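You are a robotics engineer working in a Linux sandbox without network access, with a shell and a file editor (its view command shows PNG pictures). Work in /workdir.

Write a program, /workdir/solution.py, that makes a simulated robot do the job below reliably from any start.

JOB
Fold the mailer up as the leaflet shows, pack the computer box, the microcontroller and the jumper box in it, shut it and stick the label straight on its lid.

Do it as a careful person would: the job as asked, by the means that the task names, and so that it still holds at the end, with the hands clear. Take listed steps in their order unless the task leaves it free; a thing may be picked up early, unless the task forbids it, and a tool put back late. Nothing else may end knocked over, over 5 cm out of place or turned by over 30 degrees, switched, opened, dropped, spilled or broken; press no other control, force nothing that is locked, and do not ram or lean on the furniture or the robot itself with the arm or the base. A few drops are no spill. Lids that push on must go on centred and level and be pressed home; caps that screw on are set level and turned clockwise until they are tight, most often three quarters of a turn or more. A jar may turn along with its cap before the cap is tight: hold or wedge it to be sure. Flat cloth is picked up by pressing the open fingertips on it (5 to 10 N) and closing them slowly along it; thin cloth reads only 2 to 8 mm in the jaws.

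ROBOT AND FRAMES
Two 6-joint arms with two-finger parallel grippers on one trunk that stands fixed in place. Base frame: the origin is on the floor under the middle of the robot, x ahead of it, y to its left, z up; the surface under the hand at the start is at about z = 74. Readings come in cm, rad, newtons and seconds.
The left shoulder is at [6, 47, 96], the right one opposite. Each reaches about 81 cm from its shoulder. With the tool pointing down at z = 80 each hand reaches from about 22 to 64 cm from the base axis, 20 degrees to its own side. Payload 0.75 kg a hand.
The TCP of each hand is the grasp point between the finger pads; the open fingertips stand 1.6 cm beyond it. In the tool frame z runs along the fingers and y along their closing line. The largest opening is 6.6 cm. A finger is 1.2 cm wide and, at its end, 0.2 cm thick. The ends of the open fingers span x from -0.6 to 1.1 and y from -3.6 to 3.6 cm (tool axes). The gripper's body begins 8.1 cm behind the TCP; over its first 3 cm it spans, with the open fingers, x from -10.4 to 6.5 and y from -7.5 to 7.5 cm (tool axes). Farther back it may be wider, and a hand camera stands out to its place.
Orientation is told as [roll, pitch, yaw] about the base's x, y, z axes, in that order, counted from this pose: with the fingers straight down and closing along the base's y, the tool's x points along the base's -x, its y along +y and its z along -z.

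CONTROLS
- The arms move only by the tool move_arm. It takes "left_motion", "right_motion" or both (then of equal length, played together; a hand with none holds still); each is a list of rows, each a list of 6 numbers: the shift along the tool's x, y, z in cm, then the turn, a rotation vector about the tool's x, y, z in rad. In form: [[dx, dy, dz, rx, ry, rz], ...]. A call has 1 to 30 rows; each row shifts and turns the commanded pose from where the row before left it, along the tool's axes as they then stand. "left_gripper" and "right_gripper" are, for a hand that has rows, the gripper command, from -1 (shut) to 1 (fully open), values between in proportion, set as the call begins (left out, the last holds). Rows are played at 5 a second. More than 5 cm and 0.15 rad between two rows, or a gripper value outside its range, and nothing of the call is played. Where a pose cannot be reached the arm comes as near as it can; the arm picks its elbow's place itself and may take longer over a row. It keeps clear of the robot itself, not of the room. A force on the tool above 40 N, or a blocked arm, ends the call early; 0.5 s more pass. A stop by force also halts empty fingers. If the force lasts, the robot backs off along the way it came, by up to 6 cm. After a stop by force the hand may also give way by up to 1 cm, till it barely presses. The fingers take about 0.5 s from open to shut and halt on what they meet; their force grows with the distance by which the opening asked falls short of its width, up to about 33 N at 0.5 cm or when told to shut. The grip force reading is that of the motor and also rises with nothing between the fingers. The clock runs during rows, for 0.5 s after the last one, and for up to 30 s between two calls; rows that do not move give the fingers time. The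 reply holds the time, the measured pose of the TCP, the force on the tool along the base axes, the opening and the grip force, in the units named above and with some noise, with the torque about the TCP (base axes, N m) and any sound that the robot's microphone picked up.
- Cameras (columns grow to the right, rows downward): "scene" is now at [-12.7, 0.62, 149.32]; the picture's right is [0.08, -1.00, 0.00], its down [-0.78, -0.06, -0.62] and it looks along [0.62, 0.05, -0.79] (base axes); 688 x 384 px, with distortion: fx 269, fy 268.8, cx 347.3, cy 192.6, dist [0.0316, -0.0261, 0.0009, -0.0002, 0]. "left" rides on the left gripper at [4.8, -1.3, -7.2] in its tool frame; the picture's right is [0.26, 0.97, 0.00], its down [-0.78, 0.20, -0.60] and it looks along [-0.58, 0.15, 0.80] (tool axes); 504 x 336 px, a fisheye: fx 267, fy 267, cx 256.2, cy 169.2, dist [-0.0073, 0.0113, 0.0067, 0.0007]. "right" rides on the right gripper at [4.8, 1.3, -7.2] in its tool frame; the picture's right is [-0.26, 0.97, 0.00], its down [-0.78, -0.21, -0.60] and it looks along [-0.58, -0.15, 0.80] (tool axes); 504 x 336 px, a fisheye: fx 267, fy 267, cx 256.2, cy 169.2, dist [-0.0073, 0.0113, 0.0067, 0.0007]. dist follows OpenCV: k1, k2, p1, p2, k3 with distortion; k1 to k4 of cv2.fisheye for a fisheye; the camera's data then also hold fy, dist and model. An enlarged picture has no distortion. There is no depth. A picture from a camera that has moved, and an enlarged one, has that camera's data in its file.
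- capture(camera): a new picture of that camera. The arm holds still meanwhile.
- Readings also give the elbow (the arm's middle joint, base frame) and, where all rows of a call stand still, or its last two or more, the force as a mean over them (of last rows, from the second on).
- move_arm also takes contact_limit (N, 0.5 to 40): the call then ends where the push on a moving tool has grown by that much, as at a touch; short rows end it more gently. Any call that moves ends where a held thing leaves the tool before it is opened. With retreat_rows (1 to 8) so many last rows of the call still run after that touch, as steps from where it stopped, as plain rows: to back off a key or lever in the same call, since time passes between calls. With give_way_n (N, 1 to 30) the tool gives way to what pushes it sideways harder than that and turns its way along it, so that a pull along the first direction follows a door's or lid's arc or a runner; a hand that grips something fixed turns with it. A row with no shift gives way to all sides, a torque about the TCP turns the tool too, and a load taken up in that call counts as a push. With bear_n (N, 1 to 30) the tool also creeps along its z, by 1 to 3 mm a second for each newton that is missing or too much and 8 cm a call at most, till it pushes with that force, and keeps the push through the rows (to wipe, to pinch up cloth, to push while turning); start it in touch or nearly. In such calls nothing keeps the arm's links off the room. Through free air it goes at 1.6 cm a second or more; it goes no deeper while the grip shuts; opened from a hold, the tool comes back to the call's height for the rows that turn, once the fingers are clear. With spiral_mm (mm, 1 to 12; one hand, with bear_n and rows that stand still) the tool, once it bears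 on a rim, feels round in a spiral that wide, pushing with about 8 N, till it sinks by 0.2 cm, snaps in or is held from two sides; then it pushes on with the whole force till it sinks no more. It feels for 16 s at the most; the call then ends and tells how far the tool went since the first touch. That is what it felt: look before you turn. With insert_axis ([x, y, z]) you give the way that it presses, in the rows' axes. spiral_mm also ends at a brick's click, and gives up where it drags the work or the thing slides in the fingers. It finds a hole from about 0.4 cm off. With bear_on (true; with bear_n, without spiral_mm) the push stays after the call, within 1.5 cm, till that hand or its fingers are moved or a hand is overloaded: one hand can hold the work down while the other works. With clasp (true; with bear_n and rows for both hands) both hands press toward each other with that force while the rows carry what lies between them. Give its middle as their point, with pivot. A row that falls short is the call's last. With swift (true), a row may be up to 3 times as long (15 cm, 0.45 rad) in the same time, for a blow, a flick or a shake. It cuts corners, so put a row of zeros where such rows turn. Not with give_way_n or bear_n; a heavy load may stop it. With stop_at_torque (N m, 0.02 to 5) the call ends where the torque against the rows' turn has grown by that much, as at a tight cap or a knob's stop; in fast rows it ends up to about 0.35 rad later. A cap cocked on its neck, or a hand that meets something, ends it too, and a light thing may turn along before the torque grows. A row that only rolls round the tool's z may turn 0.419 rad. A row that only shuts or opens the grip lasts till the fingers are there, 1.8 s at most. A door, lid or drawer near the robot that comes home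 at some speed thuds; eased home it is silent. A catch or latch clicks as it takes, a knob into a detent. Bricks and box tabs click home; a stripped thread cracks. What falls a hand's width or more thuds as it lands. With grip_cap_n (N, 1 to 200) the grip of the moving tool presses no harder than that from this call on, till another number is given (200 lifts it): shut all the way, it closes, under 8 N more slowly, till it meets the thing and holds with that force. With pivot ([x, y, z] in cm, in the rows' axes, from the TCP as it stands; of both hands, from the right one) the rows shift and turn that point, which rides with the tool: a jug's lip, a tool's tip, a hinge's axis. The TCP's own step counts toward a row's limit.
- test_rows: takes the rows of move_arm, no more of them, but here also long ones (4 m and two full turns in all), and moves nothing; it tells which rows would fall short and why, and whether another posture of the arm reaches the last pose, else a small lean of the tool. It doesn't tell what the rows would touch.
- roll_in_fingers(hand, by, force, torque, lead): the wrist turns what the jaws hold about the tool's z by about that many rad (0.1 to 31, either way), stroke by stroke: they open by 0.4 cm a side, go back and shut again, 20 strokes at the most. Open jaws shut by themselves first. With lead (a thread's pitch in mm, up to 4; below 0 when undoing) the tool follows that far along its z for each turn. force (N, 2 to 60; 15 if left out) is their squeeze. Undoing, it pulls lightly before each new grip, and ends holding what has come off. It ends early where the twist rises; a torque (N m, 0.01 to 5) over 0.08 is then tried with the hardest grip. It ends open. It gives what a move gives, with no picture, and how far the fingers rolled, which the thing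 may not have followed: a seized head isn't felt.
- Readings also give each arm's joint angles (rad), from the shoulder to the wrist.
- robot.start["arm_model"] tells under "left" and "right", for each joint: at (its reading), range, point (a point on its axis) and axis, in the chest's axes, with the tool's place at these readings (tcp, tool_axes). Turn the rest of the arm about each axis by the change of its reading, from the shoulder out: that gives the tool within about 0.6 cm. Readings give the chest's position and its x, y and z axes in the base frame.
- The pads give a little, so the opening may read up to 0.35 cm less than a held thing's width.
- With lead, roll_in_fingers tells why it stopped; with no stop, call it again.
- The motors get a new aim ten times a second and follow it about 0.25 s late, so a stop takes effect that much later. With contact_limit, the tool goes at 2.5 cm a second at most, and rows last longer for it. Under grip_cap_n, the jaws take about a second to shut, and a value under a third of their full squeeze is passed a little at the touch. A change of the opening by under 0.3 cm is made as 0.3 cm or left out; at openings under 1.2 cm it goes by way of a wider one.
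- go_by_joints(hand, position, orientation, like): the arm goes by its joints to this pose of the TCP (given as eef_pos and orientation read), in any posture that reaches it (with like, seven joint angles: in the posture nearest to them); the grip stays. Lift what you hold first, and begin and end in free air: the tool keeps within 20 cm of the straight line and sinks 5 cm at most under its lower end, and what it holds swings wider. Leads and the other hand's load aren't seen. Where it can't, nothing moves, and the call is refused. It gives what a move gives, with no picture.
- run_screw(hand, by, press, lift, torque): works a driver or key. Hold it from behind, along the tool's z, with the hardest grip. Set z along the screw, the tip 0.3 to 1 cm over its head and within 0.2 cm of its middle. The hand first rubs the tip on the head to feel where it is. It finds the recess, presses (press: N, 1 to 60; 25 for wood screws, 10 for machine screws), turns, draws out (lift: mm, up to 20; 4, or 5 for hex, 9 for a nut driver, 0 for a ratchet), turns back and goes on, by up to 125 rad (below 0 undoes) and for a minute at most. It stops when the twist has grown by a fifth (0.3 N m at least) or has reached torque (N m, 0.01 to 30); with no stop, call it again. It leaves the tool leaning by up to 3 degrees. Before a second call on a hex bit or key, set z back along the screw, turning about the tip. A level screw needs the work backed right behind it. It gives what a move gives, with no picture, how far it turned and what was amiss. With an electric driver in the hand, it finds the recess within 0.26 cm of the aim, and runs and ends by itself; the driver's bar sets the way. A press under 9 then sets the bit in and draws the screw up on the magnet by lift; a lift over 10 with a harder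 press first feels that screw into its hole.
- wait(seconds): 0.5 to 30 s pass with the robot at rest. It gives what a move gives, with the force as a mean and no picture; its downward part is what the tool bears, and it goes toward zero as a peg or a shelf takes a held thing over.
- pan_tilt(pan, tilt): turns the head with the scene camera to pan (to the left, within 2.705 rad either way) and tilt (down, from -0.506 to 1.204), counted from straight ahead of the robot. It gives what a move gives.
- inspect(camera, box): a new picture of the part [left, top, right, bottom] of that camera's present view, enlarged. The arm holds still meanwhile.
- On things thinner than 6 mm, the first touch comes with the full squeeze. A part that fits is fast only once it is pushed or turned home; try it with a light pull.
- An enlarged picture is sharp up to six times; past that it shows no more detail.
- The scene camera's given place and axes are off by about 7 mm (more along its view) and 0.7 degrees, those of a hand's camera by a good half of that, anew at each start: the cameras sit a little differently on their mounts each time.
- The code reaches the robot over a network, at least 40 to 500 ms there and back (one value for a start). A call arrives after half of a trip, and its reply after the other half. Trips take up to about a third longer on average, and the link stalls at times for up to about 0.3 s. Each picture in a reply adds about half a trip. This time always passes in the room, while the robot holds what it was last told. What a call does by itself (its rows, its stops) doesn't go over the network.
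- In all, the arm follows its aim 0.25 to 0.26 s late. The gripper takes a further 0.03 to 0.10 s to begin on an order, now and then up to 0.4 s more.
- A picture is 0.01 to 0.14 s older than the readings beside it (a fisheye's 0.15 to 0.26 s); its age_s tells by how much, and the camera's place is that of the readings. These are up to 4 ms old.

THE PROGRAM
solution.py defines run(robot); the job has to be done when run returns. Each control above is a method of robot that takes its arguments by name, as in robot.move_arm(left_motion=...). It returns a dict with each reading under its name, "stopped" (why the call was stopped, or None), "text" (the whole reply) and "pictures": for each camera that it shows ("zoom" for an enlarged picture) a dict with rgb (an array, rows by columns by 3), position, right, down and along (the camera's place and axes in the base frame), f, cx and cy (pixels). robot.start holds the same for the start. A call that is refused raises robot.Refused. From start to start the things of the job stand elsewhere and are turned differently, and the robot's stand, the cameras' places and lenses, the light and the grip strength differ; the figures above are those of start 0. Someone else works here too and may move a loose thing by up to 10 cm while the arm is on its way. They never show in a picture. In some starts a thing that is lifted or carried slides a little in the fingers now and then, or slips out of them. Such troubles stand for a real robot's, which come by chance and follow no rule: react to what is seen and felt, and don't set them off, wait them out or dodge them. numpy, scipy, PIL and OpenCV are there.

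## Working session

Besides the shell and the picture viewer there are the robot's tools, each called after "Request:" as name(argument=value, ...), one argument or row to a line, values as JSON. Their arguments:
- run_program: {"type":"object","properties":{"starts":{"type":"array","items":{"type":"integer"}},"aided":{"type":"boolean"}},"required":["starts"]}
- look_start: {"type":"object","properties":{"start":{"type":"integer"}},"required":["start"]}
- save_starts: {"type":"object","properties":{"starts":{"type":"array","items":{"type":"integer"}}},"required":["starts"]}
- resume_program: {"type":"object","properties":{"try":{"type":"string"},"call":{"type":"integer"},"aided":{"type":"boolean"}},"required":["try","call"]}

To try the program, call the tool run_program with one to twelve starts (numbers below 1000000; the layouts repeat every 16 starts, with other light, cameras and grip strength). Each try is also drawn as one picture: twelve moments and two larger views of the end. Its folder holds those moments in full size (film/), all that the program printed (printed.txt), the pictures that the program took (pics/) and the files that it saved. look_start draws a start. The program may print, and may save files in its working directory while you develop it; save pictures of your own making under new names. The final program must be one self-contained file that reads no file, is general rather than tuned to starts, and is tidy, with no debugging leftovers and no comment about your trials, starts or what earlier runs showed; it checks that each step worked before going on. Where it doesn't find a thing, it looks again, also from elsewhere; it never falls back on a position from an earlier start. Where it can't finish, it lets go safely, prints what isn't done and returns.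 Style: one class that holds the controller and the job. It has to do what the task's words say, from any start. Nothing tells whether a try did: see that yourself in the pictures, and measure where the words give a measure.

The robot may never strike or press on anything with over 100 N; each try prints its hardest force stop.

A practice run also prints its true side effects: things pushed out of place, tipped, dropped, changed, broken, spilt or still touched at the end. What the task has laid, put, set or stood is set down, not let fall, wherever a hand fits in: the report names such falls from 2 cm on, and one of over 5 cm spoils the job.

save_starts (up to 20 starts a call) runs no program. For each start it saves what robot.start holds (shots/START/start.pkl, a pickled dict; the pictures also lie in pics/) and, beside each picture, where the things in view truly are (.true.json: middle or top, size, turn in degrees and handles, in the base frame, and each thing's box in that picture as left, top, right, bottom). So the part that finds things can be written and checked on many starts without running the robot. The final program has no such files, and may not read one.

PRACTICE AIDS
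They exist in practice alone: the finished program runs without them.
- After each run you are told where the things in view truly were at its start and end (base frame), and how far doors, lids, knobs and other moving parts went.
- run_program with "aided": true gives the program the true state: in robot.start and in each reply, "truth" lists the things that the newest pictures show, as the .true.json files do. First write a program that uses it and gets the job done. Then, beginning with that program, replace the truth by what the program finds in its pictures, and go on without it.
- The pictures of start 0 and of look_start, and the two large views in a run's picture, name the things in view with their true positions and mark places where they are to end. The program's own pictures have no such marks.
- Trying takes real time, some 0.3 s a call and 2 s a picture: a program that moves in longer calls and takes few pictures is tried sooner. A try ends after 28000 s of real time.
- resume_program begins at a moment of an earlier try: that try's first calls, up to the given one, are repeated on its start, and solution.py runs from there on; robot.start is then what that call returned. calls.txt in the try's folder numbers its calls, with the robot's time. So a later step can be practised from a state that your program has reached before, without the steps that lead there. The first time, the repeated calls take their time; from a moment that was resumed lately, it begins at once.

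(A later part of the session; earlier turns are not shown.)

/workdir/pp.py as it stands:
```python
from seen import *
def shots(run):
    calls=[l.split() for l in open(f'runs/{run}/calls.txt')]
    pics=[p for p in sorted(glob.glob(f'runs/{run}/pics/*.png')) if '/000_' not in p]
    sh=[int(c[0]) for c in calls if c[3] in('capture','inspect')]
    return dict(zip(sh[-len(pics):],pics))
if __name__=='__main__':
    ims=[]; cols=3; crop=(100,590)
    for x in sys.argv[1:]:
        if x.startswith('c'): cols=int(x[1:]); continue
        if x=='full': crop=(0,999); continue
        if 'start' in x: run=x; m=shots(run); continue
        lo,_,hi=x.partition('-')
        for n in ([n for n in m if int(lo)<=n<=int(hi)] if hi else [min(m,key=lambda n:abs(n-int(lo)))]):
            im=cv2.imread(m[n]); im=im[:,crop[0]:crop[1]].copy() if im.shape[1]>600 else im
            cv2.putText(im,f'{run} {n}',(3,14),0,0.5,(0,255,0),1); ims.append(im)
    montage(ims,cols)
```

View /workdir/tmp/b.png

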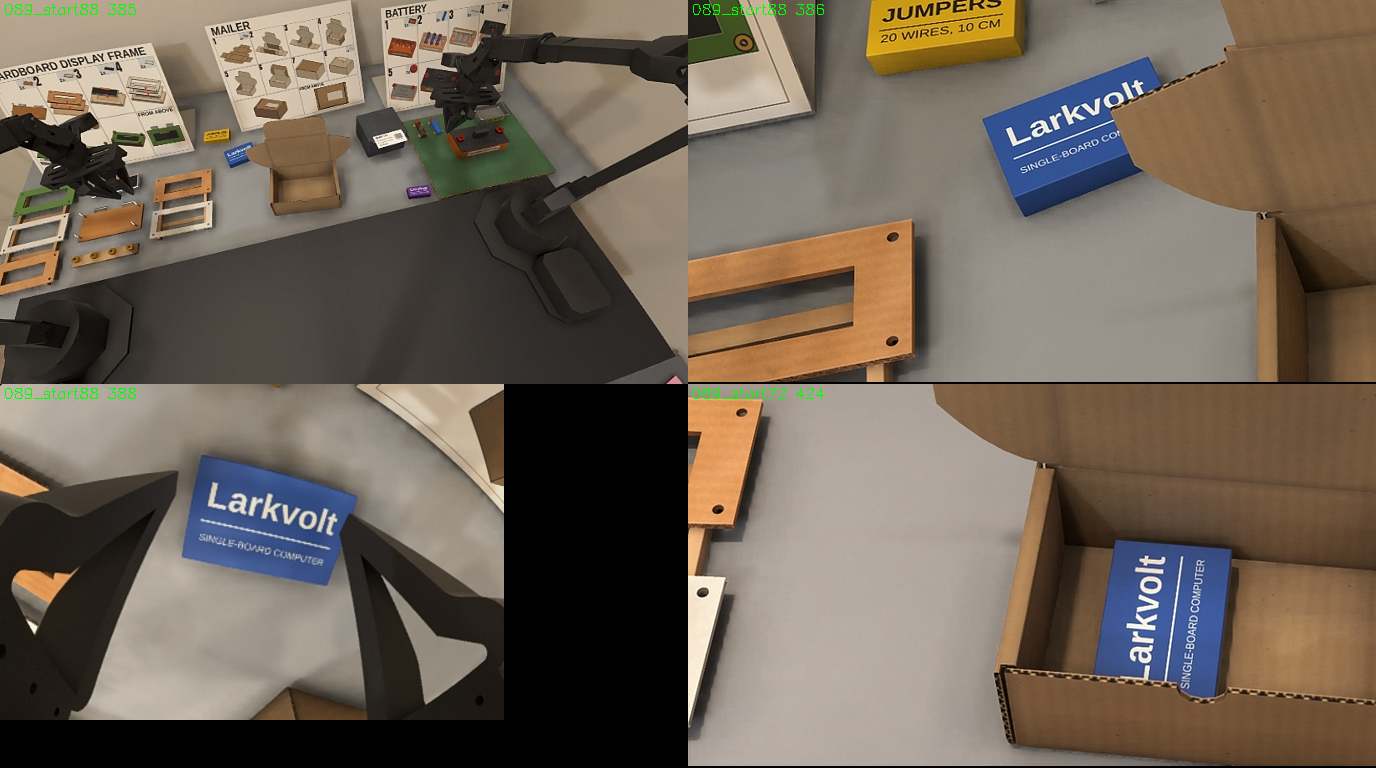

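```bash
cd /workdir && sed -n 1,32p runs/089_start72/log.txt | cut -c1-220; grep -n "microcontroller" runs/089_start72/log.txt | head -20 | cut -c1-200; python3 pp.py c3 full 089_start72 42-70 423
```

```text
== mark 0 survey () cpu=0 t=0.0
  [23] calibration 0.96 [32.5 -8.3  8.7] ([32.7, -8.4], 8.0)
  [27] computer box scene [ 47.4  13.9 -76.3] err [-0.4  0.2  0.7]
  [29] microcontroller scene [ 25.1 -29.3 -88.8] err [-0.1  0.   0.2]
  [31] jumper box scene [61.1 22.8 86.3] err [-0.4  0.3  0.3]
  [33] label scene [ 41.1 -27.2 -84.5] err [-0.   0.1  0.5]
  strip [-36.  24.] work [33.4 -1.3 -6. ]
== mark 34 move_aside ('jumper box',) cpu=4 t=31.9
== mark 34 move_aside ('microcontroller',) cpu=5 t=31.9
  [36] microcontroller scene [ 25.1 -29.3 -88.9] err [-0.1  0.   0.1]
  [38] microcontroller hand [ 25.2 -29.2 -89.2] err [ 0.   0.1 -0.2]
setback: the microcontroller is not in the hand
     at check:1361 < carry:1371 < _f:1932 < move_aside:1661
      setback M [32.7, -8.4] 8.0  {}
  [52] microcontroller scene None err None
     BAD thing [18.4, -28.0, 74.8] 86.0 0
  [56] microcontroller scene None err None
     BAD thing [18.4, -28.0, 74.8] 86.0 0
  [58] microcontroller hand None err None
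     BAD thing [18.4, -28.0, 74.8] 86.0 0
  [61] microcontroller hand None err None
     BAD thing [18.4, -28.0, 74.8] 86.0 0
setback: the microcontroller was not found
     at find:903 < move_aside:1658 < persist:1627
      setback M [32.7, -8.4] 8.0  {}
  [75] microcontroller hand [ 18.  -28.6  86.6] err [-0.4 -0.6  0.6]
== mark 75 move_aside ('computer box',) cpu=7 t=97.8
  [78] computer box scene [ 47.5  13.9 -76.3] err [-0.3  0.2  0.7]
  [80] computer box hand [ 47.4  13.9 -76.2] err [-0.4  0.2  0.8]
  [78-88] carry computer box [ 51.5  16.9  74.  -76.3] 
  [91] computer box scene [ 51.3  17.  -75.7] err [-0.4  0.3  0.3]
== mark 91 stand_wall (1,) cpu=8 t=122.4
4:  [29] microcontroller scene [ 25.1 -29.3 -88.8] err [-0.1  0.   0.2]
9:== mark 34 move_aside ('microcontroller',) cpu=5 t=31.9
10:  [36] microcontroller scene [ 25.1 -29.3 -88.9] err [-0.1  0.   0.1]
11:  [38] microcontroller hand [ 25.2 -29.2 -89.2] err [ 0.   0.1 -0.2]
12:setback: the microcontroller is not in the hand
15:  [52] microcontroller scene None err None
17:  [56] microcontroller scene None err None
19:  [58] microcontroller hand None err None
21:  [61] microcontroller hand None err None
23:setback: the microcontroller was not found
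26:  [75] microcontroller hand [ 18.  -28.6  86.6] err [-0.4 -0.6  0.6]
102:== mark 420 pack ('microcontroller',) cpu=35 t=799.5
104:  [424] microcontroller scene None err None
106:  [427] microcontroller scene None err None
108:  [429] microcontroller hand None err None
110:  [432] microcontroller hand None err None
112:setback: the microcontroller was not found
116:  [443] microcontroller scene None err None
118:  [447] microcontroller scene None err None
120:  [449] microcontroller hand None err None
```

View /workdir/tmp/b.png

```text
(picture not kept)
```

```bash
cd /workdir && cat src/a_head.py
```

```text
"""Fold a mailer, pack three boxes in it, shut it and label it.

Lengths are in cm, angles in degrees unless they are joint angles. The mailer's frame has its origin on the table under
the middle of the base, x toward the lid and y to the left. A hand is named by its side: +1 is left, -1 is right.
"""
import itertools
import re

import cv2
import numpy as np
from scipy.ndimage import map_coordinates
from scipy.optimize import least_squares
from scipy.spatial.transform import Rotation

LEFT, RIGHT = 1, -1
BACK, FRONT = 1, -1
NAME = {LEFT: 'left', RIGHT: 'right'}
TABLE = 74.0
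JOINTS = [0, 1, 3, 4, 5, 6]
DOWN = np.diag([-1.0, 1.0, -1.0])
TIP = np.array([0.25, 0.0, 1.6])
UP = np.array([0.0, 0.0, 1.0])
STIFFNESS = np.array([80.0, 190, 260, 130, 100, 50])
HAND_PARTS = [((-3.2, -7.6, -10), (2, 7.6, -7.7)), ((2, -2.7, -9.6), (6.4, 2.7, -7.3)),
              ((-10.4, -2.6, -14), (-4, 2.6, -10)), ((-4, -2.6, -22), (2.5, 2.6, -10))]
DECK = (-50, -60, 77.2), (17.8, 60, 83.2)
HAND_ROOM = [(-10, 12.3, 8, 17.8), (-8, 8.5, 8, 25), (-7.5, 7.5, -25.3, -8), (-9.5, 10, -17, -8)]
MAT_LOAD = [(0, 1.2), (3.5, 3.2), (10.3, 7.2)]
TINTS = {'card': ((1, 0, -1), 0.13), 'computer box': ((-1, 0, 1), 0.09), 'microcontroller': ((0.7, -1.4, 0.7), 0.09),
         'jumper box': ((-0.35, 1.35, -1), 0.135), 'mat': ((-0.7, 1.4, -0.7), 0.08)}
GRID = np.stack(np.meshgrid(np.arange(-10, 85, 0.5), np.arange(-70, 70, 0.5), indexing='ij'), -1)
SIZES = {'computer box': (8.8, 5.7, 1.7), 'jumper box': (7.6, 4.0, 1.6), 'microcontroller': (6.2, 3.0, 1.6),
         'feeder': (12.0, 11.8, 7.5), 'label': (8.8, 4.4, 0.0)}
SLOTS = {'computer box': (0.4, 2.2, 0.3, 6), 'microcontroller': (0.4, -3.6, 0.3, -6), 'jumper box': (0.4, 1.8, 2.0, 0)}
ITEMS = list(SLOTS)
GRIP_HEIGHT = 0.6
LABEL_GRIP, LABEL_PLACE = (-1.3, -3.4, 15), (0.0, -2.05)

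CARD = 0.3
RIM = 6.6
OVER_RIM = (-2.5, 0, 9.5)
HALF_OUTLINE = [(-11.97, 1.6), (-11.97, 8.5), (-11.65, 8.5), (-11.65, 11.4), (-10.3, 13.65), (-5.85, 13.65), (-5.6, 13.7),
                (-5.6, 15.8), (-5.35, 15.8), (-5.2, 21.95), (-3.9, 21.95), (-3.9, 22.2), (-2.1, 22.2), (-2.1, 21.95),
                (2.1, 21.95), (2.1, 22.2), (3.9, 22.2), (3.9, 21.95), (5.2, 21.95), (5.35, 15.8), (5.6, 15.8), (5.6, 13.7),
                (5.85, 13.65), (10.3, 13.65), (11.65, 11.4), (11.65, 8.5), (11.97, 8.5), (12.2, 7.64), (12.8, 9.7),
                (14.6, 11.7), (17.0, 13.0), (20.2, 13.0), (22.8, 7.64), (23.0, 7.2), (27.5, 7.2), (28.6, 6.0), (28.6, 0.0)]
OUTLINE = np.array(HALF_OUTLINE + [(x, -y) for x, y in HALF_OUTLINE[::-1]])
FLUTED = {('wall', FRONT): [(-11.97, -8.3), (-11.97, 8.3)],
          **{('ear', FRONT, h): [(-11.65, 8.7 * h), (-11.65, 11.4 * h), (-10.3, 13.65 * h)] for h in NAME}}


def panel_tree():
    """For each panel of the blank: its parent, a point on its crease, the axis it folds about and its corners when flat."""
    def span(x0, x1, y0, y1):
        return [(x0, y0), (x1, y0), (x1, y1), (x0, y1)]

    tree = {'base': (None, (0, 0), (0, 0), span(-5.67, 5.67, -8.83, 8.83))}
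    for end in (BACK, FRONT):
        tree['wall', end] = 'base', (5.67 * end, 0), (0, -end), span(5.67 * end, 11.97 * end, -8.5, 8.5)
    tree['lid'] = ('wall', BACK), (11.97, 0), (0, -1), span(11.97, 23.0, -7.64, 7.64)
    tree['tuck'] = 'lid', (23.0, 0), (0, -1), [(23.0, -7.2), (27.5, -7.2), (28.6, -6.0), (28.6, 6.0), (27.5, 7.2), (23.0, 7.2)]
    for h in NAME:
        for end in (BACK, FRONT):
            ear = [(5.85, 8.5), (11.65, 8.5), (11.65, 11.4), (10.3, 13.65), (5.85, 13.65)]
            tree['ear', end, h] = ('wall', end), (0, 8.5 * h), (h, 0), [(x * end, y * h) for x, y in ear]
        tree['outer', h] = 'base', (0, 8.83 * h), (h, 0), span(-5.6, 5.6, 8.83 * h, 15.13 * h)
        tree['top', h] = ('outer', h), (0, 15.13 * h), (h, 0), span(-5.6, 5.6, 15.13 * h, 15.83 * h)
        tree['inner', h] = ('top', h), (0, 15.83 * h), (h, 0), span(-5.3, 5.3, 15.83 * h, 21.95 * h)
        wing = [(12.2, 7.64), (22.8, 7.64), (20.2, 13.0), (17.0, 13.0), (14.6, 11.7), (12.8, 9.7)]
        tree['wing', h] = 'lid', (0, 7.64 * h), (h, 0), [(x, y * h) for x, y in wing]
    return tree


PANELS = panel_tree()


def vec(*values):
    return np.array(values, float)


def unit(v):
    return np.asarray(v, float) / np.linalg.norm(v)


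def rot(v):
    return cv2.Rodrigues(np.asarray(v, float))[0]


def rotvec(R):
    return cv2.Rodrigues(np.asarray(R, float))[0].ravel() if np.trace(R) > -0.9 else Rotation.from_matrix(R).as_rotvec()


def about(axis, degrees):
    return rot(np.eye(3)['xyz'.index(axis)] * np.radians(degrees))


def sind(degrees):
    return np.sin(np.radians(degrees))


def cosd(degrees):
    return np.cos(np.radians(degrees))


def lean(azimuth, tilt, roll=0):
    """Tool axes with the fingers leaning toward an azimuth. At roll 0 they close level, the camera on the lower side."""
    return about('z', azimuth) @ about('y', -tilt) @ DOWN @ about('z', roll)


def folded(panel, points, angles):
    """Where points of a panel, given as on the flat blank with their height over it, lie when the creases have these angles."""
    points = np.array(points, float)
    while panel != 'base':
        parent, hinge, axis, _ = PANELS[panel]
        hinge = vec(*hinge, CARD / 2)
        points = (points - hinge) @ rot(vec(*axis, 0) * np.radians(angles.get(panel, 0))).T + hinge
        panel = parent
    return points


def slabs(angles):
    """The corners of every panel, under and upper face, in the mailer's frame."""
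    return [folded(panel, [(x, y, z) for x, y in PANELS[panel][3] for z in (0, CARD)], angles) for panel in PANELS]


def field(x0, x1, y0, y1):
    return vec((x0, y0, 0), (x1, y0, 0), (x1, y1, 0), (x0, y1, 0))


def corners(name, pose):
    """The corners of a thing whose underside's middle lies at a pose (x, y, z, yaw), those of its underside first."""
    box = np.array([(x, y, z) for z in (0, 2) for x, y in ((1, 1), (-1, 1), (-1, -1), (1, -1))]) * SIZES[name] / 2
    return box @ about('z', pose[3]).T + pose[:3]


def project(cam, points):
    X = (np.atleast_2d(points) - cam['position']) @ cam['axes']
    if cam['fisheye']:
        r = np.hypot(X[:, 0], X[:, 1]) + 1e-9
        t = np.arctan2(r, X[:, 2])
        xy = X[:, :2] * (t * np.polyval([*cam['dist'][::-1], 1], t * t) / r)[:, None]
    else:
        k1, k2, p1, p2, k3 = cam['dist']
        x, y = (X[:, :2] / np.maximum(X[:, 2:], 1e-3)).T
        r = np.minimum(x * x + y * y, 3)
        g = 1 + r * (k1 + r * (k2 + r * k3))
        xy = np.c_[x * g + 2 * p1 * x * y + p2 * (r + 2 * x * x), y * g + p1 * (r + 2 * y * y) + 2 * p2 * x * y]
    return xy * cam['focus'] + cam['centre']


def shifted(cam, change, pivot=None):
    """The camera, turned about a pivot (itself by default) by change[3:] and shifted by change[:3]."""
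    R = rot(change[3:6])
    pivot = cam['position'] if pivot is None else pivot
    return dict(cam, position=pivot + R @ (cam['position'] - pivot) + change[:3], axes=R @ cam['axes'])


def sample(image, pixels):
    return map_coordinates(image, [pixels[..., 1], pixels[..., 0]], order=1, mode='nearest')


class Setback(Exception):
    """A step that did not work out."""


class MailerJob:
    def __init__(self, robot):
        self.robot = robot
        self.reading = dict(robot.start)
        self.chain = {h: self.read_chain(h) for h in NAME}
        self.offset = {h: np.zeros(6) for h in NAME}
        self.mount = {h: np.zeros(6) for h in NAME}
        self.scene_error = np.zeros(6)
        self.play = {h: np.zeros(6) for h in NAME}
        self.command, self.goal = {}, {}
        for h in NAME:
            self.resync(h)
        self.scene = None
        self.place, self.work_place, self.clear_of_feeder = vec(0, 0, 0), None, None
        self.angles = {}
        self.things = {}
        self.packed = set()
        self.table = {}
        self.strip = -69, 69
        self.card_levels = None
        self.label_grip = vec(*LABEL_GRIP)
        self.clicks = 0
```

```bash
cd /workdir && cat seen.py load.py; sed -n 1,200p dev.py | cut -c1-220
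```

```text
from load import *
import os
def seen(run):
    out=[]
    with open(f'/workdir/runs/{run}/seen.pkl','rb') as f:
        while True:
            try: out.append(pickle.load(f))
            except EOFError: break
    calls=[l.split() for l in open(f'/workdir/runs/{run}/calls.txt')]
    pics=sorted(glob.glob(f'/workdir/runs/{run}/pics/*.png')); pics=[p for p in pics if '/000_' not in p]
    shots=[int(c[0]) for c in calls if c[3] in('capture','inspect')]
    m=dict(zip(shots[-len(pics):],pics))
    for d in out: d['pic']=m.get(d['n']); d['run']=run
    return out
def cam_of(d): return shifted(MailerJob.camera(loadpic(d['pic'])),d['scene_error'])
def montage(ims,cols,f='/workdir/tmp/b.png'):
    h=max(i.shape[0] for i in ims); w=max(i.shape[1] for i in ims); ims=[cv2.copyMakeBorder(i,0,h-i.shape[0],0,w-i.shape[1],0) for i in ims]
    ims+= [ims[0]*0]*(-len(ims)%cols); cv2.imwrite(f,np.vstack([np.hstack(ims[k:k+cols]) for k in range(0,len(ims),cols)]))
def pic(run,n,crop=(130,560)):
    d=[d for d in seen(run) if d['n']==n][0]; im=cv2.imread(d['pic'])[:,crop[0]:crop[1]].copy(); cv2.putText(im,f'{run} {n}',(3,14),0,0.5,(0,255,0),1); return im
if __name__=='__main__':
    a=sys.argv[1:]; ims=[]
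    for x in a:
        if 'start' in x: run=x
        else: ims.append(pic(run,int(x)))
    montage(ims,3)
import glob,re,ast,pickle,time,sys,types,json
exec(''.join(open(f).read() for f in sorted(glob.glob('/workdir/src/[a-y]_*.py'))))
np.set_printoptions(precision=2,suppress=True,linewidth=200)
def loadpic(f):
    c=json.load(open(f.replace('.png','.json'))); c['rgb']=cv2.imread(f)[:,:,::-1].copy(); return c
def job(run,n):
    J=MailerJob.__new__(MailerJob); J.__dict__.update(pickle.load(open(f'/workdir/runs/{run}/state_{n}.pkl','rb'))); return J

import pickle, json, builtins, sys, traceback, time
np.set_printoptions(precision=2, suppress=True, linewidth=200)
_LOG=open('log.txt','a')
TELL=('draw_ear','fold_ear','raise_side','right_wall','roll_side','fold_wing','crease_tuck','shut_lid')
def print(*a,end='\n'):
    _LOG.write(' '.join(str(x) for x in a)+end); _LOG.flush()
class Dev(MailerJob):
    watch=()
    def __init__(s,robot,state=None):
        s.n=0; s.T={}; s.x={}
        if state is None: super().__init__(robot)
        else:
            s.angles={}; s.things={}; s.clicks=0; s.packed=set()
            s.__dict__.update(state); s.strip=tuple(s.strip[:2]); s.robot=robot; s.reading={**state['reading'],**robot.start}
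        s.take(s.reading)
    def take(s,o):
        t=o.get('truth')
        if t:
            for a in (t['things'] if isinstance(t,dict) else t): s.T[a['name']]=dict(a,n=s.n)
    def call(s,control,**k):
        if s.n>=s.x.get('limit',9999): s.mark('limit'); raise KeyboardInterrupt
        o=super().call(control,**k); s.n+=1; s.take(o)
        if control in('move_arm','wait'):
            odd=[l for l in o['text'].split('\n') if not l.startswith(('time_s','left_','right_','chest','head','left joints allow','right joints allow','truth','stops so far'))]
            if odd and control=='move_arm': print('   NOTE',s.n,s.where(),[l[:110] for l in odd],*([(s.force(h),s.joints(h),s.pose(h)[0]) for h in NAME if NAME[h]+'_motion' in k] if o['stopped'] or 'out of reach' in o['t
        return o
    def where(s):
        f=sys._getframe(); out=[]
        while f:
            if f.f_code.co_name not in('where','call','move','run_paths','swing','run','<module>','lean_on') and f.f_locals.get('self') is s: out.append(f'{f.f_code.co_name}:{f.f_lineno}')
            f=f.f_back
        return '<'.join(out[:2])
    def move(s,ways,*a,**k):
        r=super().move(ways,*a,**k); w=s.where()
        if w.split(':')[0] in s.watch:
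            for h,x in ways.items(): s.peek(w.split('<')[0],h,(x[-1] if isinstance(x,list) else x)[3])
        return r
    def glide(s,h,*a,**k):
        r=super().glide(h,*a,**k)
        if 'roll_side' in s.watch: s.peek('roll_glide',h,TIP)
        return r
    def peek(s,w,h,by):
        s.scene_view(s.to_world(np.array((3,0,9))+np.array([(23,23,0),(-23,-23,0),(23,-23,0),(-23,23,0)])*[0.55,1,1])); tp,ta=s.true_state()
        keys=[('outer',h),('top',h),('inner',h)] if w.startswith(('roll','seat')) else [('top',h),('inner',h),('ear',1,1),('ear',-1,1)] if w[:5]=='prise' else ['lid','tuck',('wing',1),('wing',-1)] if w[:4] in('shut','cre
        p,R=s.pose(h); f=lambda v:' '.join(f'{x:.1f}' for x in v)
        print(f'   w[{s.n}] {w} {NAME[h][0]} tip {f(s.tip(h,by))} d {f(p-s.forward(h,s.goal[h][0])[0])} F {" ".join(f"{x:.0f}" for x in s.force(h))} w{s.width(h)} |',*[round(ta[k]) if k in ta else '?' for k in keys],'| M
    def mark(s,tag=''):
        d={k:v for k,v in s.__dict__.items() if k not in('robot','watch')}
        d['reading']={k:v for k,v in s.reading.items() if k not in('pictures','truth')}
        if d['scene']: d['scene']={k:(np.zeros_like(v) if k=='rgb' else v) for k,v in d['scene'].items() if k!='maps'}|{'maps':{}}
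        pickle.dump(d,open(f'state_{s.n}.pkl','wb')); print(f'== mark {s.n} {tag} t={s.reading["time_s"]}')
    def show(s,tag='',hands=(1,-1),by=TIP):
        t=f'[{s.n}] {tag}'
        for h in hands:
            p,R=s.pose(h); t+=f' | {NAME[h][0]} tip{s.tip(h,by).round(1)} d{(p-s.forward(h,s.goal[h][0])[0]).round(1)} F{s.force(h).round(0)} w{s.width(h)}'
        print(t)
    def tell(s,tag=''):
        m=s.T.get('mailer')
        if m: print(f'      {tag} M',m['centre'][:2],(m['yaw']+270)%360-180,m.get('tilt') or '',{k[7:].replace('left ','L').replace('right ','R').replace(' wall',''):round(v['now']) for k,v in s.T.items() if 'now' in v a
        s.x.update({k:v['now'] for k,v in s.T.items() if 'now' in v and abs(v['now']-s.x.get(k,0))>1.4})
    def look(s,p=(3,0,3),r=20,tag=''):
        v=s.scene_view(s.to_world(np.array(p)+np.array([(r,r,0),(-r,-r,0),(r,-r,0),(-r,r,0)])*[0.55,1,1])); s.tell(tag); return v
    def true_place(s,tag=''):
        s.look((3,0,3),22,tag); m=s.T['mailer']; s.place=vec(*m['centre'][:2],(m['yaw']+270)%360-180)
    def true_things(s):
        for k in ITEMS+['label']:
            a=s.T[k]; s.things[k]=vec(*a['centre'][:2],a['foot_top_z'][0],a['yaw'])
        x,y,z,yaw=s.things['label']; yaw=yaw%180-90; s.things['feeder']=vec(x+6*cosd(yaw),y+6*sind(yaw),TABLE,yaw)
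    # full-flow logging
    gauge=np.zeros(3)
    def true_state(s):
        ang={}
        for p in PANELS:
            if p=='base': continue
            if p=='lid': k='lid'
            elif p=='tuck': k='tuck flap'
            elif p[0]=='wall': k=('back' if p[1]==1 else 'front')+' wall'
            elif p[0]=='ear': k=NAME[p[2]]+(' back' if p[1]==1 else ' front')+' ear'
            else: k=NAME[p[1]]+' '+dict(outer='outer wall',inner='inner wall',top='wall top',wing='lid wing')[p[0]]
            a=s.T.get('mailer '+k)
            if a and a['n']>=s.n: ang[p]=a['now']
        m=s.T.get('mailer')
        return (vec(*m['centre'][:2],(m['yaw']+270)%360-180) if m and m['n']>=s.n else None),ang
    @staticmethod
    def short(p): return p if isinstance(p,str) else p[0][:3]+''.join({1:'B',-1:'F'}[v] if (p[0] in('wall','ear') and i==0) else {1:'L',-1:'R'}[v] for i,v in enumerate(p[1:]))
    def keep(s,kind,**d):
        with open('seen.pkl','ab') as f: pickle.dump(dict(d,kind=kind,n=s.n,scene_error=s.scene_error,levels=s.card_levels,T={k:v for k,v in s.T.items() if v['n']>=s.n}),f)
    def fit_mailer(s,cam,doubtful):
        t0=time.process_time(); place,angles,share=super().fit_mailer(cam,doubtful); tp,ta=s.true_state()
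        s.keep('mailer',place=s.place,angles=dict(s.angles),doubtful=doubtful,tp=tp,ta=ta)
        bad={s.short(p):(round(angles.get(p,0)),round(v)) for p,v in ta.items() if p in doubtful or abs(v-angles.get(p,0))>7}
        err=None if tp is None else (place-tp).round(1)
        print(f'  [{s.n}] locate {place.round(1)} err {err} share {share:.2f}',' '.join(f'{k}:{a}/{b}' for k,(a,b) in bad.items()))
        if tp is not None:
            if (np.abs(err-s.gauge)>(0.6,0.6,2.5)).any() or share<0.55: print('     BAD place')
            for p in doubtful:
                if p in ta and abs(ta[p]-angles[p])>15: print('     BAD angle',s.short(p))
        return place,angles,share
    def fit_thing(s,cam,name,pose,*a):
        r=super().fit_thing(cam,name,pose,*a); t=s.T.get(name); t=t if t and t['n']>=s.n else None
        s.keep('thing',name=name,pose=pose,cam={k:v for k,v in cam.items() if k not in('rgb','maps')})
        err=None if r is None or not t else vec(*(r[:2]-t['centre'][:2]),(r[3]-t['yaw']+90)%180-90).round(1)
        print(f'  [{s.n}] {name} {"hand" if cam["fisheye"] else "scene"} {None if r is None else r[[0,1,3]].round(1)} err {err}')
        if t and (r is None or (np.abs(err-s.gauge)>(0.7,0.7,5)).any()): print('     BAD thing',t['centre'],t['yaw'],t['tilt'])
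        return r
    def is_packed(s,name):
        r=super().is_packed(name); t=s.T.get(name); s.keep('packed',name=name,place=s.place)
        print(f'  [{s.n}] packed {name} {r}',t and t['n']>=s.n and (s.to_mailer(t['centre']).round(1),round(t['yaw']-s.place[2]),t['tilt'])); return r
    def see_lid(s):
        s.keep('lid0',place=s.place,angles=dict(s.angles)); super().see_lid(); tp,ta=s.true_state(); print(f'  [{s.n}] see_lid',s.angles['lid'],'true',ta.get('lid'),ta.get('tuck'))
    def see_held_label(s):
        s.keep('held0',pose=s.pose(RIGHT)); r=super().see_held_label(); t=s.T.get('label'); s.keep('held',pose=s.pose(RIGHT))
        print(f'  [{s.n}] held label {r}',s.label_grip.round(2),t and (s.to_mailer(t['centre']).round(2),round(t['yaw']+90-s.place[2],1),t['tilt'],t['n'])); return r
    def solve_calibration(s,*a):
        r=super().solve_calibration(*a); m=s.T.get('mailer'); s.gauge=s.place-vec(*m['centre'][:2],(m['yaw']+270)%360-180) if m else np.zeros(3); print(f'  [{s.n}] calibration {r:.2f}',s.place.round(1),m and (m['centre']
    def pin(s,h,options,*a,**k):
        super().pin(h,options,*a,**k)
        if 'hold_wall' in s.where(): print(f'  [{s.n}] hold_wall tip',s.tip(h).round(2),s.force(h))
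    def choose_work_place(s):
        super().choose_work_place(); print('  strip',vec(*s.strip),'work',s.work_place.round(1))
    def clear_hands(s):
        e=sys.exc_info()[1]
        if e: print('     at',' < '.join(f'{f.name}:{f.lineno}' for f in traceback.extract_tb(e.__traceback__)[::-1][:4]))
        if s.T: s.look(tag='setback')
        super().clear_hands()
    def persist(s,step,*a,**k):
        s.mark(f'{step.__name__} {a} cpu={time.process_time():.0f}'); return super().persist(step,*a,tries=s.x.get('tries',3))
    def steps(s): return super().steps()[s.x.get('first',0):s.x.get('last',99)]
    def go(s,first=0,last=99,calls=9999,tries=3):
        s.x.update(first=first,last=last,limit=s.n+calls,tries=tries)
        try: s.run(); s.mark('end')
        except KeyboardInterrupt: pass
for _n in('slide_mailer','tow_mailer','lift_ear','raise_wall','draw_ear','fold_ear','raise_side','right_wall','roll_side','seat_side','carry','drag_clear','fold_wing','crease_tuck','shut_lid','peel_label','lay_label'):
    def _f(s,*a,_n=_n,**k):
        n=s.n; r=getattr(MailerJob,_n)(s,*a,**k); print(f'  [{n}-{s.n}] {_n}',*[np.round(x,1) if not isinstance(x,str) else x for x in a],'' if r is None else f'-> {r*1:.2f}',end='')
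        if _n in TELL: s.look((3,0,6),23)
        else: print()
        return r
    setattr(Dev,_n,_f)
def guarded(f):
    def run(robot):
        try: f(start(robot))
        except Exception: print(traceback.format_exc()[-900:])
    return run
```

```bash
cd /workdir && cat src/b_arm.py; sed -n '/mark .* lock_side/,/mark .* pack/p' runs/089_start65/log.txt | cut -c1-200 | head -60
```

```text
    # ---- arms ----

    def call(self, control, **arguments):
        reply = getattr(self.robot, control)(**arguments)
        self.reading.update(reply)
        self.clicks += sum(line.count('click') for line in reply.get('text', '').splitlines() if line.startswith('heard'))
        return reply

    def read_chain(self, h):
        model, chest = self.reading['arm_model'][NAME[h]], vec(*self.reading['chest position'])
        u, _, w = np.linalg.svd(np.array(model['tool_axes']).T)
        return dict(at=np.array(model['at'])[JOINTS], range=np.array(model['range'])[JOINTS], tcp=model['tcp'] + chest,
                    point=np.array(model['point'])[JOINTS] + chest, axis=[unit(model['axis'][j]) for j in JOINTS], R=u @ w)

    def forward(self, h, q):
        """TCP, tool axes, joint places and joint axes at these joint angles."""
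        chain, R, t, places, axes = self.chain[h], np.eye(3), np.zeros(3), np.empty((6, 3)), np.empty((6, 3))
        for j in range(6):
            places[j], axes[j] = R @ chain['point'][j] + t, R @ chain['axis'][j]
            R = R @ rot(chain['axis'][j] * (q[j] - chain['at'][j]))
            t = places[j] - R @ chain['point'][j]
        return R @ chain['tcp'] + t, R @ chain['R'], places, axes

    def inverse(self, h, p, R, q):
        """The joint angles near q that bring the tool to a pose, or None."""
        low, high = (self.chain[h]['range'] + self.offset[h][:, None] + [0.04, -0.04]).T
        for _ in range(60):
            here, axes_here, places, axes = self.forward(h, q)
            miss = np.r_[p - here, 20 * rotvec(R @ axes_here.T)]
            if miss @ miss < 1e-4:
                break
            J = np.r_[np.cross(axes, here - places).T, 20 * axes.T]
            step = np.linalg.solve(J.T @ J + 0.3 * np.eye(6), J.T @ miss)
            q = np.clip(q + step * min(1, 0.4 / np.abs(step).max()), low, high)
        return q if miss @ miss < 0.01 else None

    def posture(self, h, p, R, bend=1):
        """Joint angles for a pose, with the wrist bent the usual way (1) or the other (-1), or None."""
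        chain = self.chain[h]
        wrist = p - 20 * R[:, 2] - chain['point'][1]
        if np.linalg.norm(wrist) > 59.5:
            return None
        q = vec(np.arctan2(-h * wrist[1], wrist[0]), 0.4, 1.6, 0, 1, 0)
        for _ in range(6):
            _, _, places, axes = self.forward(h, q)
            J = np.cross(axes[:3], places[4] - places[:3]).T
            q[:3] += np.clip(np.linalg.solve(J.T @ J + np.eye(3), J.T @ (p - 20 * R[:, 2] - places[4])), -0.5, 0.5)
        _, _, places, axes = self.forward(h, q)
        forearm = unit(places[4] - places[3])
        hinge = bend * np.cross(forearm, R[:, 2])
        q[3] = np.arctan2(np.cross(axes[4], hinge) @ axes[3], axes[4] @ hinge)
        q[4] = bend * np.arccos(np.clip(forearm @ R[:, 2], -1, 1))
        _, now, _, axes = self.forward(h, q)
        q[5] = rotvec(R @ now.T) @ axes[5]
        return self.inverse(h, p, R, q)

    def joints(self, h):
        return np.array(self.reading[NAME[h] + '_joint angles'])[JOINTS] + self.offset[h]

    def pose(self, h):
        return self.forward(h, self.joints(h))[:2]

    def force(self, h):
        return vec(*self.reading[NAME[h] + '_contact_force'])

    def width(self, h):
        return self.reading[NAME[h] + '_grip_width']

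    def resync(self, h, stopped_at=None):
        """Take the measured pose as the commanded one, as the robot does at a stop; the hand may have sagged since then."""
        turn = Rotation.from_euler('xyz', self.reading[NAME[h] + '_orientation']).as_matrix()
        sag = 0 if stopped_at is None else np.clip(self.forward(h, stopped_at)[0][2] - self.pose(h)[0][2], 0, 0.8)
        self.command[h] = vec(*self.reading[NAME[h] + '_eef_pos']) + sag * UP, turn @ DOWN
        self.goal[h] = self.joints(h), np.zeros(3)

    def anchor(self, h):
        """With the hand at rest in free air, work back from where it is to what it has been commanded."""
        self.goal[h] = self.joints(h), np.zeros(3)
        self.command[h] = self.order(h, *self.goal[h])

    def order(self, h, q, push):
        """The pose to command so that the soft joints come to rest at q while the tool pushes with a force."""
        p, _, places, axes = self.forward(h, q)
        weight = np.zeros(6)
        for mass, middle, count in ((0.8, (places[1] + places[2]) / 2, 2), (0.85, (places[2] + places[4]) / 2, 3),
                                    (0.95, (places[4] + p) / 2, 6)):
            weight[:count] += mass * 0.0981 * (np.cross(middle - places[:count], [0, 0, -1]) * axes[:count]).sum(1)
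        sag = weight * vec(0, 2.45, 2.55, 2.5, 12, 0)
        friction = vec(5.5, 0, 0, 3.3, 3, 5.5) + np.abs(weight) * vec(0, 1.68, 2.25, 0, 0, 0)
        load = np.cross(axes, p - places) @ push / 100
        return self.forward(h, q - self.offset[h] + (friction * self.play[h] - sag) / 1000 + load / STIFFNESS)[:2]

    @staticmethod
    def spot(point, R, push=(0, 0, 0), by=TIP):
        """A waypoint that brings the tool's point `by` to a point and pushes with a force."""
        return point - R @ by, R, vec(*push), by

    def way(self, point, R, push=(0, 0, 0), by=TIP):
        """The same with point, axes and push in the mailer's frame."""
        turn = about('z', self.place[2])
        return self.spot(self.to_world(point), turn @ R, turn @ vec(*push), by)

    def goal_way(self, h, shift=0):
        """A waypoint where a hand was last sent, or beside that."""
        p, R, _, _ = self.forward(h, self.goal[h][0])
        return p + shift, R, np.zeros(3), TIP

    def to_world(self, points, place=None):
        x, y, yaw = self.place if place is None else place
        return np.asarray(points, float) @ about('z', yaw).T + (x, y, TABLE)

    def to_mailer(self, points):
        return (np.asarray(points, float) - (*self.place[:2], TABLE)) @ about('z', self.place[2])

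    def tip(self, h, by=TIP):
        p, R = self.pose(h)
        return self.to_mailer(p + R @ by)

    def move(self, ways, speed=12, turn=0.6, rest=0, **options):
        """Lead the hands through their waypoints on straight lines; the hands keep step with each other."""
        ways = {h: w if isinstance(w, list) else [w] for h, w in ways.items()}
        paths = {h: [self.goal[h]] for h in ways}
        for i in range(max(map(len, ways.values()))):
            legs = {}
            for h, w in ways.items():
                (p, R, _, _), (goal, axes, push, by) = self.forward(h, paths[h][-1][0]), w[min(i, len(w) - 1)]
                legs[h] = p + R @ by, goal + axes @ by, R, rotvec(R.T @ axes), paths[h][-1][1], push, by
            count = max(max(np.linalg.norm(b - a) / speed, np.linalg.norm(swing) / turn, np.linalg.norm(g - f) / 25)
                        for a, b, _, swing, f, g, _ in legs.values())
            count = max(1, int(np.ceil(5 * count - 0.05)))
            for h, (a, b, R, swing, f, g, by) in legs.items():
                for t in np.arange(1, count + 1) / count:
                    axes = R @ rot(swing * t)
                    q = self.inverse(h, a + (b - a) * t - axes @ by, axes, paths[h][-1][0])
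                    if q is None:
                        raise Setback(f'the {NAME[h]} hand cannot reach {(a + (b - a) * t).round(1)}')
                    paths[h].append((q, f + (g - f) * t))
        return self.run_paths({h: path[1:] + path[-1:] * rest for h, path in paths.items()}, **options)

    def swing(self, targets, rest=0, pace=1, **options):
        """Bring the hands through lists of joint angles in free air, every joint at an even pace."""
        paths = {h: [self.goal[h][0]] for h in targets}
        for stage in zip(*targets.values()):
            count = 1
            for h, q in zip(targets, stage):
                poses = [self.forward(h, a) for a in np.linspace(paths[h][-1], q, 9)]
                count = max(count, np.abs(q - paths[h][-1]).max() / 0.2)
                for (p, R, _, _), (p2, R2, _, _) in zip(poses, poses[1:]):
                    count = max(count, 8 * np.linalg.norm(p2 - p) / 4.2, 8 * np.linalg.norm(rotvec(R.T @ R2)) / 0.14)
            for h, q in zip(targets, stage):
                paths[h] += list(np.linspace(paths[h][-1], q, int(np.ceil(count / pace)) + 1)[1:])
        return self.run_paths({h: [(q, np.zeros(3)) for q in path[1:] + path[-1:] * rest] for h, path in paths.items()}, **options)

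    def past_straight_wrist(self, h, ways):
        """Joint angles for waypoints that may lead close by the wrist's straight position, where its roll would whip round.

        There the wrist bends right through to the other side; the fingertip keeps to its way and the axes give a little."""
        start, plain = self.goal[h][0], [self.posture(h, p, R) for p, R, _, _ in ways]
        last = self.posture(h, *ways[-1][:2], -1)
        if all(q is not None for q in plain):
            wrist = np.array([start] + plain)[:, 3:5]
            if last is None or wrist[:, 1].min() > 0.24 and np.abs(np.diff(wrist[:, 0])).max() < 1:
                return plain
        if last is None:
            raise Setback(f'the {NAME[h]} hand cannot reach {ways[-1][0].round(1)}')
        found = []
        for (p, R, _, by), guess in zip(ways, np.linspace(start, last, len(ways) + 1)[1:]):
            def misses(q):
                here, axes, _, _ = self.forward(h, q)
                return np.r_[here + axes @ by - p - R @ by, rotvec(R.T @ axes), 0.35 * (q[3] - guess[3])]

            found.append(least_squares(misses, guess, max_nfev=12).x)
        return found

    def glide(self, h, q, push, rows=3, rest=0, **options):
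        """Go to joint angles and a push at an even pace."""
        (start, before), rows = self.goal[h], max(rows, int(np.abs(q - self.goal[h][0]).max() / 0.12) + 1)
        steps = [(start + (q - start) * t, before + (push - before) * t) for t in np.arange(1, rows + 1) / rows]
        return self.run_paths({h: steps + steps[-1:] * rest}, **options)

    def set_grip(self, h, width, cap=200, rows=5):
        """Open or shut the fingers while the hand stays as it is."""
        self.run_paths({h: [self.goal[h]] * rows}, grip={h: width}, grip_cap_n=cap)

    def lean_on(self, pushes):
        """Let hands that touch something stay where they are and push with these forces (in the mailer's frame)."""
        turn = about('z', self.place[2])
        return self.run_paths({h: [(self.joints(h), self.goal[h][1] * (1 - t) + t * turn @ push) for t in (0.35, 0.7, 1, 1)]
                               for h, push in pushes.items()})

    def run_paths(self, paths, grip=None, carrying=False, **options):
        """Play lists of (joint angles, push) as rows. Returns whether they ran to their end."""
        for first in range(0, len(next(iter(paths.values()))), 30):
            arguments = {NAME[h] + '_gripper': float(np.clip(width / 3.3 - 1, -1, 1)) for h, width in (grip or {}).items()}
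            for h, path in paths.items():
                rows, (p, R) = [], self.command[h]
                for q, push in path[first:first + 30]:
                    self.play[h] = np.clip(self.play[h] + (q - self.goal[h][0]) / 0.002, -1, 1)
                    self.goal[h] = q, push
                    target, axes = self.order(h, q, push)
                    shift, swing = R.T @ (target - p), rotvec(R.T @ axes)
                    shift *= min(1, 4.9 / (np.linalg.norm(shift) + 1e-9))
                    swing *= min(1, 0.148 / (np.linalg.norm(swing) + 1e-9))
                    rows.append([*map(float, shift), *map(float, swing)])
                    p, R = p + R @ shift, R @ rot(swing)
                arguments[NAME[h] + '_motion'], self.command[h] = rows, (p, R)
            reply = self.call('move_arm', **arguments, **options)
            if reply['stopped']:
                holds = {h: self.goal[h] for h in NAME if h not in paths}
                done = first + int((re.findall(r'row (\d+)', reply['stopped']) or [1])[0]) - 1
                for h in NAME:
                    self.resync(h, paths[h][max(0, min(done, len(paths[h])) - 1)][0] if h in paths else holds[h][0])
                if carrying or 'left the tool' not in reply['stopped']:
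                    return False
                paths = {h: path[min(done, len(path) - 1):] for h, path in paths.items()}
                count = len(next(iter(paths.values())))
                return self.run_paths({**paths, **{h: [goal] * count for h, goal in holds.items()}}, grip, **options)
            if 'out of reach' in reply['text']:
                for h in paths:
                    self.anchor(h)
                return False
        return True

    def jump(self, h, q=None):
        """Go to joint angles, or to a safe place, by the robot's own joint motion; the commanded pose is then exactly known."""
        q = self.posture(h, vec(30, 30 * h, 100), DOWN) if q is None else q
        p, R = self.forward(h, q - self.offset[h])[:2]
        self.call('go_by_joints', hand=NAME[h], position=p.tolist(), like=np.insert(q - self.offset[h], 2, 0).tolist(),
                  orientation=Rotation.from_matrix(R @ DOWN).as_euler('xyz').tolist())
        self.resync(h)
        self.command[h] = p, R
== mark 211 lock_side (1,) cpu=13 t=486.6
  [212] locate [34.7 -6.3 -6. ] err [ 0.1 -0.3  0. ] share 0.81 innL:12/4 earBR:0/-8 earFR:0/-9
  [216-220] right_wall 1 -1 99        M [34.8, -6.1] -7.0  {'front': 87}
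  [221-226] right_wall 1 1 99        M [34.8, -6.1] -7.0  {'back': 86, 'Llid wing': 6}
  [230] locate [34.9 -6.3 -6.7] err [ 0.1 -0.2  0.3] share 0.83 walB:88/86 earBR:0/-8 earFR:0/-9
   NOTE 243 glide:367<roll_side:1287 ['stopped in row 3 (left hand): the held thing left the tool; the commanded pose is now the measured one'] (array([ 0. , -0.4,  1.9]), array([ 1.1 ,  0.69,  1.61, 
  [230-307] roll_side 1        M [35.1, -6.1] -9.0  {'Lfront ear': 89, 'Louter': 52, 'Lwall top': 59, 'Linner': 49}
   w[310] seat_side:1308 l tip -0.9 7.8 9.7 d 0.0 -0.4 1.2 F -2 6 1 w0.0 | 52 59 49 | M 0.4 -0.1 -2.0
   w[312] seat_side:1309 l tip -1.0 8.0 6.9 d -0.0 -0.1 0.1 F -0 0 14 w0.0 | 50 65 54 | M 0.4 -0.1 -2.0
   w[314] seat_side:1310 l tip -0.9 7.7 10.0 d -0.0 -0.4 1.0 F 0 0 -3 w0.0 | 50 59 49 | M 0.4 -0.1 -2.0
  [308-314] seat_side 1 
  [320] locate [35.2 -6.4 -8.6] err [ 0.1 -0.3  0.4] share 0.79 earBR:0/-8 earFR:0/-9
setback: the tabs of a side did not stay in their slots
     at lock_side:1724 < persist:1627
      setback M [35.1, -6.1] -9.0  {}
  [326] locate [35.2 -6.4 -8.5] err [ 0.1 -0.3  0.5] share 0.88 earBR:0/-8 earFR:0/-9
   NOTE 351 set_grip:371<roll_side:1289 ['heard: click, click']
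  [331-356] roll_side 1        M [35.3, -6.7] -11.0  {'Louter': 90, 'Lwall top': 81, 'Linner': 98}
   w[359] seat_side:1308 l tip -1.2 8.1 8.4 d -0.2 -0.1 -0.1 F -2 4 1 w0.0 | 90 81 98 | M 0.2 -0.6 -2.2
   w[361] seat_side:1309 l tip -1.2 8.0 6.8 d -0.3 -0.2 -0.0 F -3 4 24 w0.0 | 90 85 95 | M 0.2 -0.7 -2.2
   w[363] seat_side:1310 l tip -1.2 8.0 9.0 d -0.3 -0.2 0.0 F 0 0 -3 w0.0 | 90 85 95 | M 0.3 -0.7 -2.2
  [357-363] seat_side 1 
  [368] locate [ 35.5  -7.  -10.7] err [ 0.2 -0.1 -0.7] share 0.81 earBR:0/-8 earFR:0/-9
== mark 368 turn_ears_in (-1,) cpu=16 t=779.6
  [369] locate [ 35.5  -7.2 -10.6] err [ 0.2 -0.3 -0.6] share 0.84 earBR:-7/-8 earFR:-10/-9
  [369-375] tow_mailer 
  [378] locate [34.1 -1.1 -6. ] err [ 0.1 -0.2 -0. ] share 0.82 
  [382-386] draw_ear -1        M [34.0, -0.9] -6.0  {'Rback ear': 55, 'back': 91, 'Lwall top': 85, 'Linner': 94}
  [387-392] fold_ear -1 1        M [34.2, -0.7] -4.0  {'Rback ear': 87}
  [393-398] fold_ear -1 -1        M [34.2, -0.7] -4.0  {'Rfront ear': 97, 'front': 89}
  [404] locate [34.2 -0.9 -4.5] err [ 0.1 -0.3 -0.5] share 0.78 
== mark 404 stand_side (-1,) cpu=20 t=885.1
  [405] locate [34.2 -0.9 -4.4] err [ 0.1 -0.3 -0.4] share 0.80 innR:2/0
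  [409-418] raise_side -1        M [34.5, -0.4] -2.0  {'Rwall top': 2, 'Rinner': 17}
  [424] locate [34.6 -0.6 -2. ] err [ 0.1 -0.3 -0. ] share 0.84 outR:40/42 innR:14/17
== mark 424 lock_side (-1,) cpu=22 t=933.4
  [425] locate [34.6 -0.6 -2. ] err [ 0.1 -0.3 -0. ] share 0.85 
   NOTE 459 set_grip:371<roll_side:1297 ['heard: click, click']
  [429-466] roll_side -1        M [34.6, -0.2] -2.0  {'Rwall top': 81, 'Rinner': 98, 'Router': 90, 'Rfront ear': 90}
   w[469] seat_side:1308 r tip -1.0 -8.2 8.1 d -0.0 -0.0 -0.4 F -2 -5 0 w0.0 | 90 81 98 | M 0.1 0.1 0.3
   w[471] seat_side:1309 r tip -1.0 -8.0 6.7 d 0.0 0.2 -0.1 F -2 -4 22 w0.0 | 90 94 86 | M 0.1 0.1 0.3
   w[473] seat_side:1310 r tip -1.0 -8.1 8.9 d -0.0 0.1 -0.1 F 0 1 -3 w0.0 | 90 93 86 | M 0.1 0.1 0.3
  [467-473] seat_side -1 
  [478] locate [34.7 -0.4 -1.7] err [ 0.1 -0.2  0.3] share 0.88 
== mark 478 pack ('computer box',) cpu=25 t=1042.3
```

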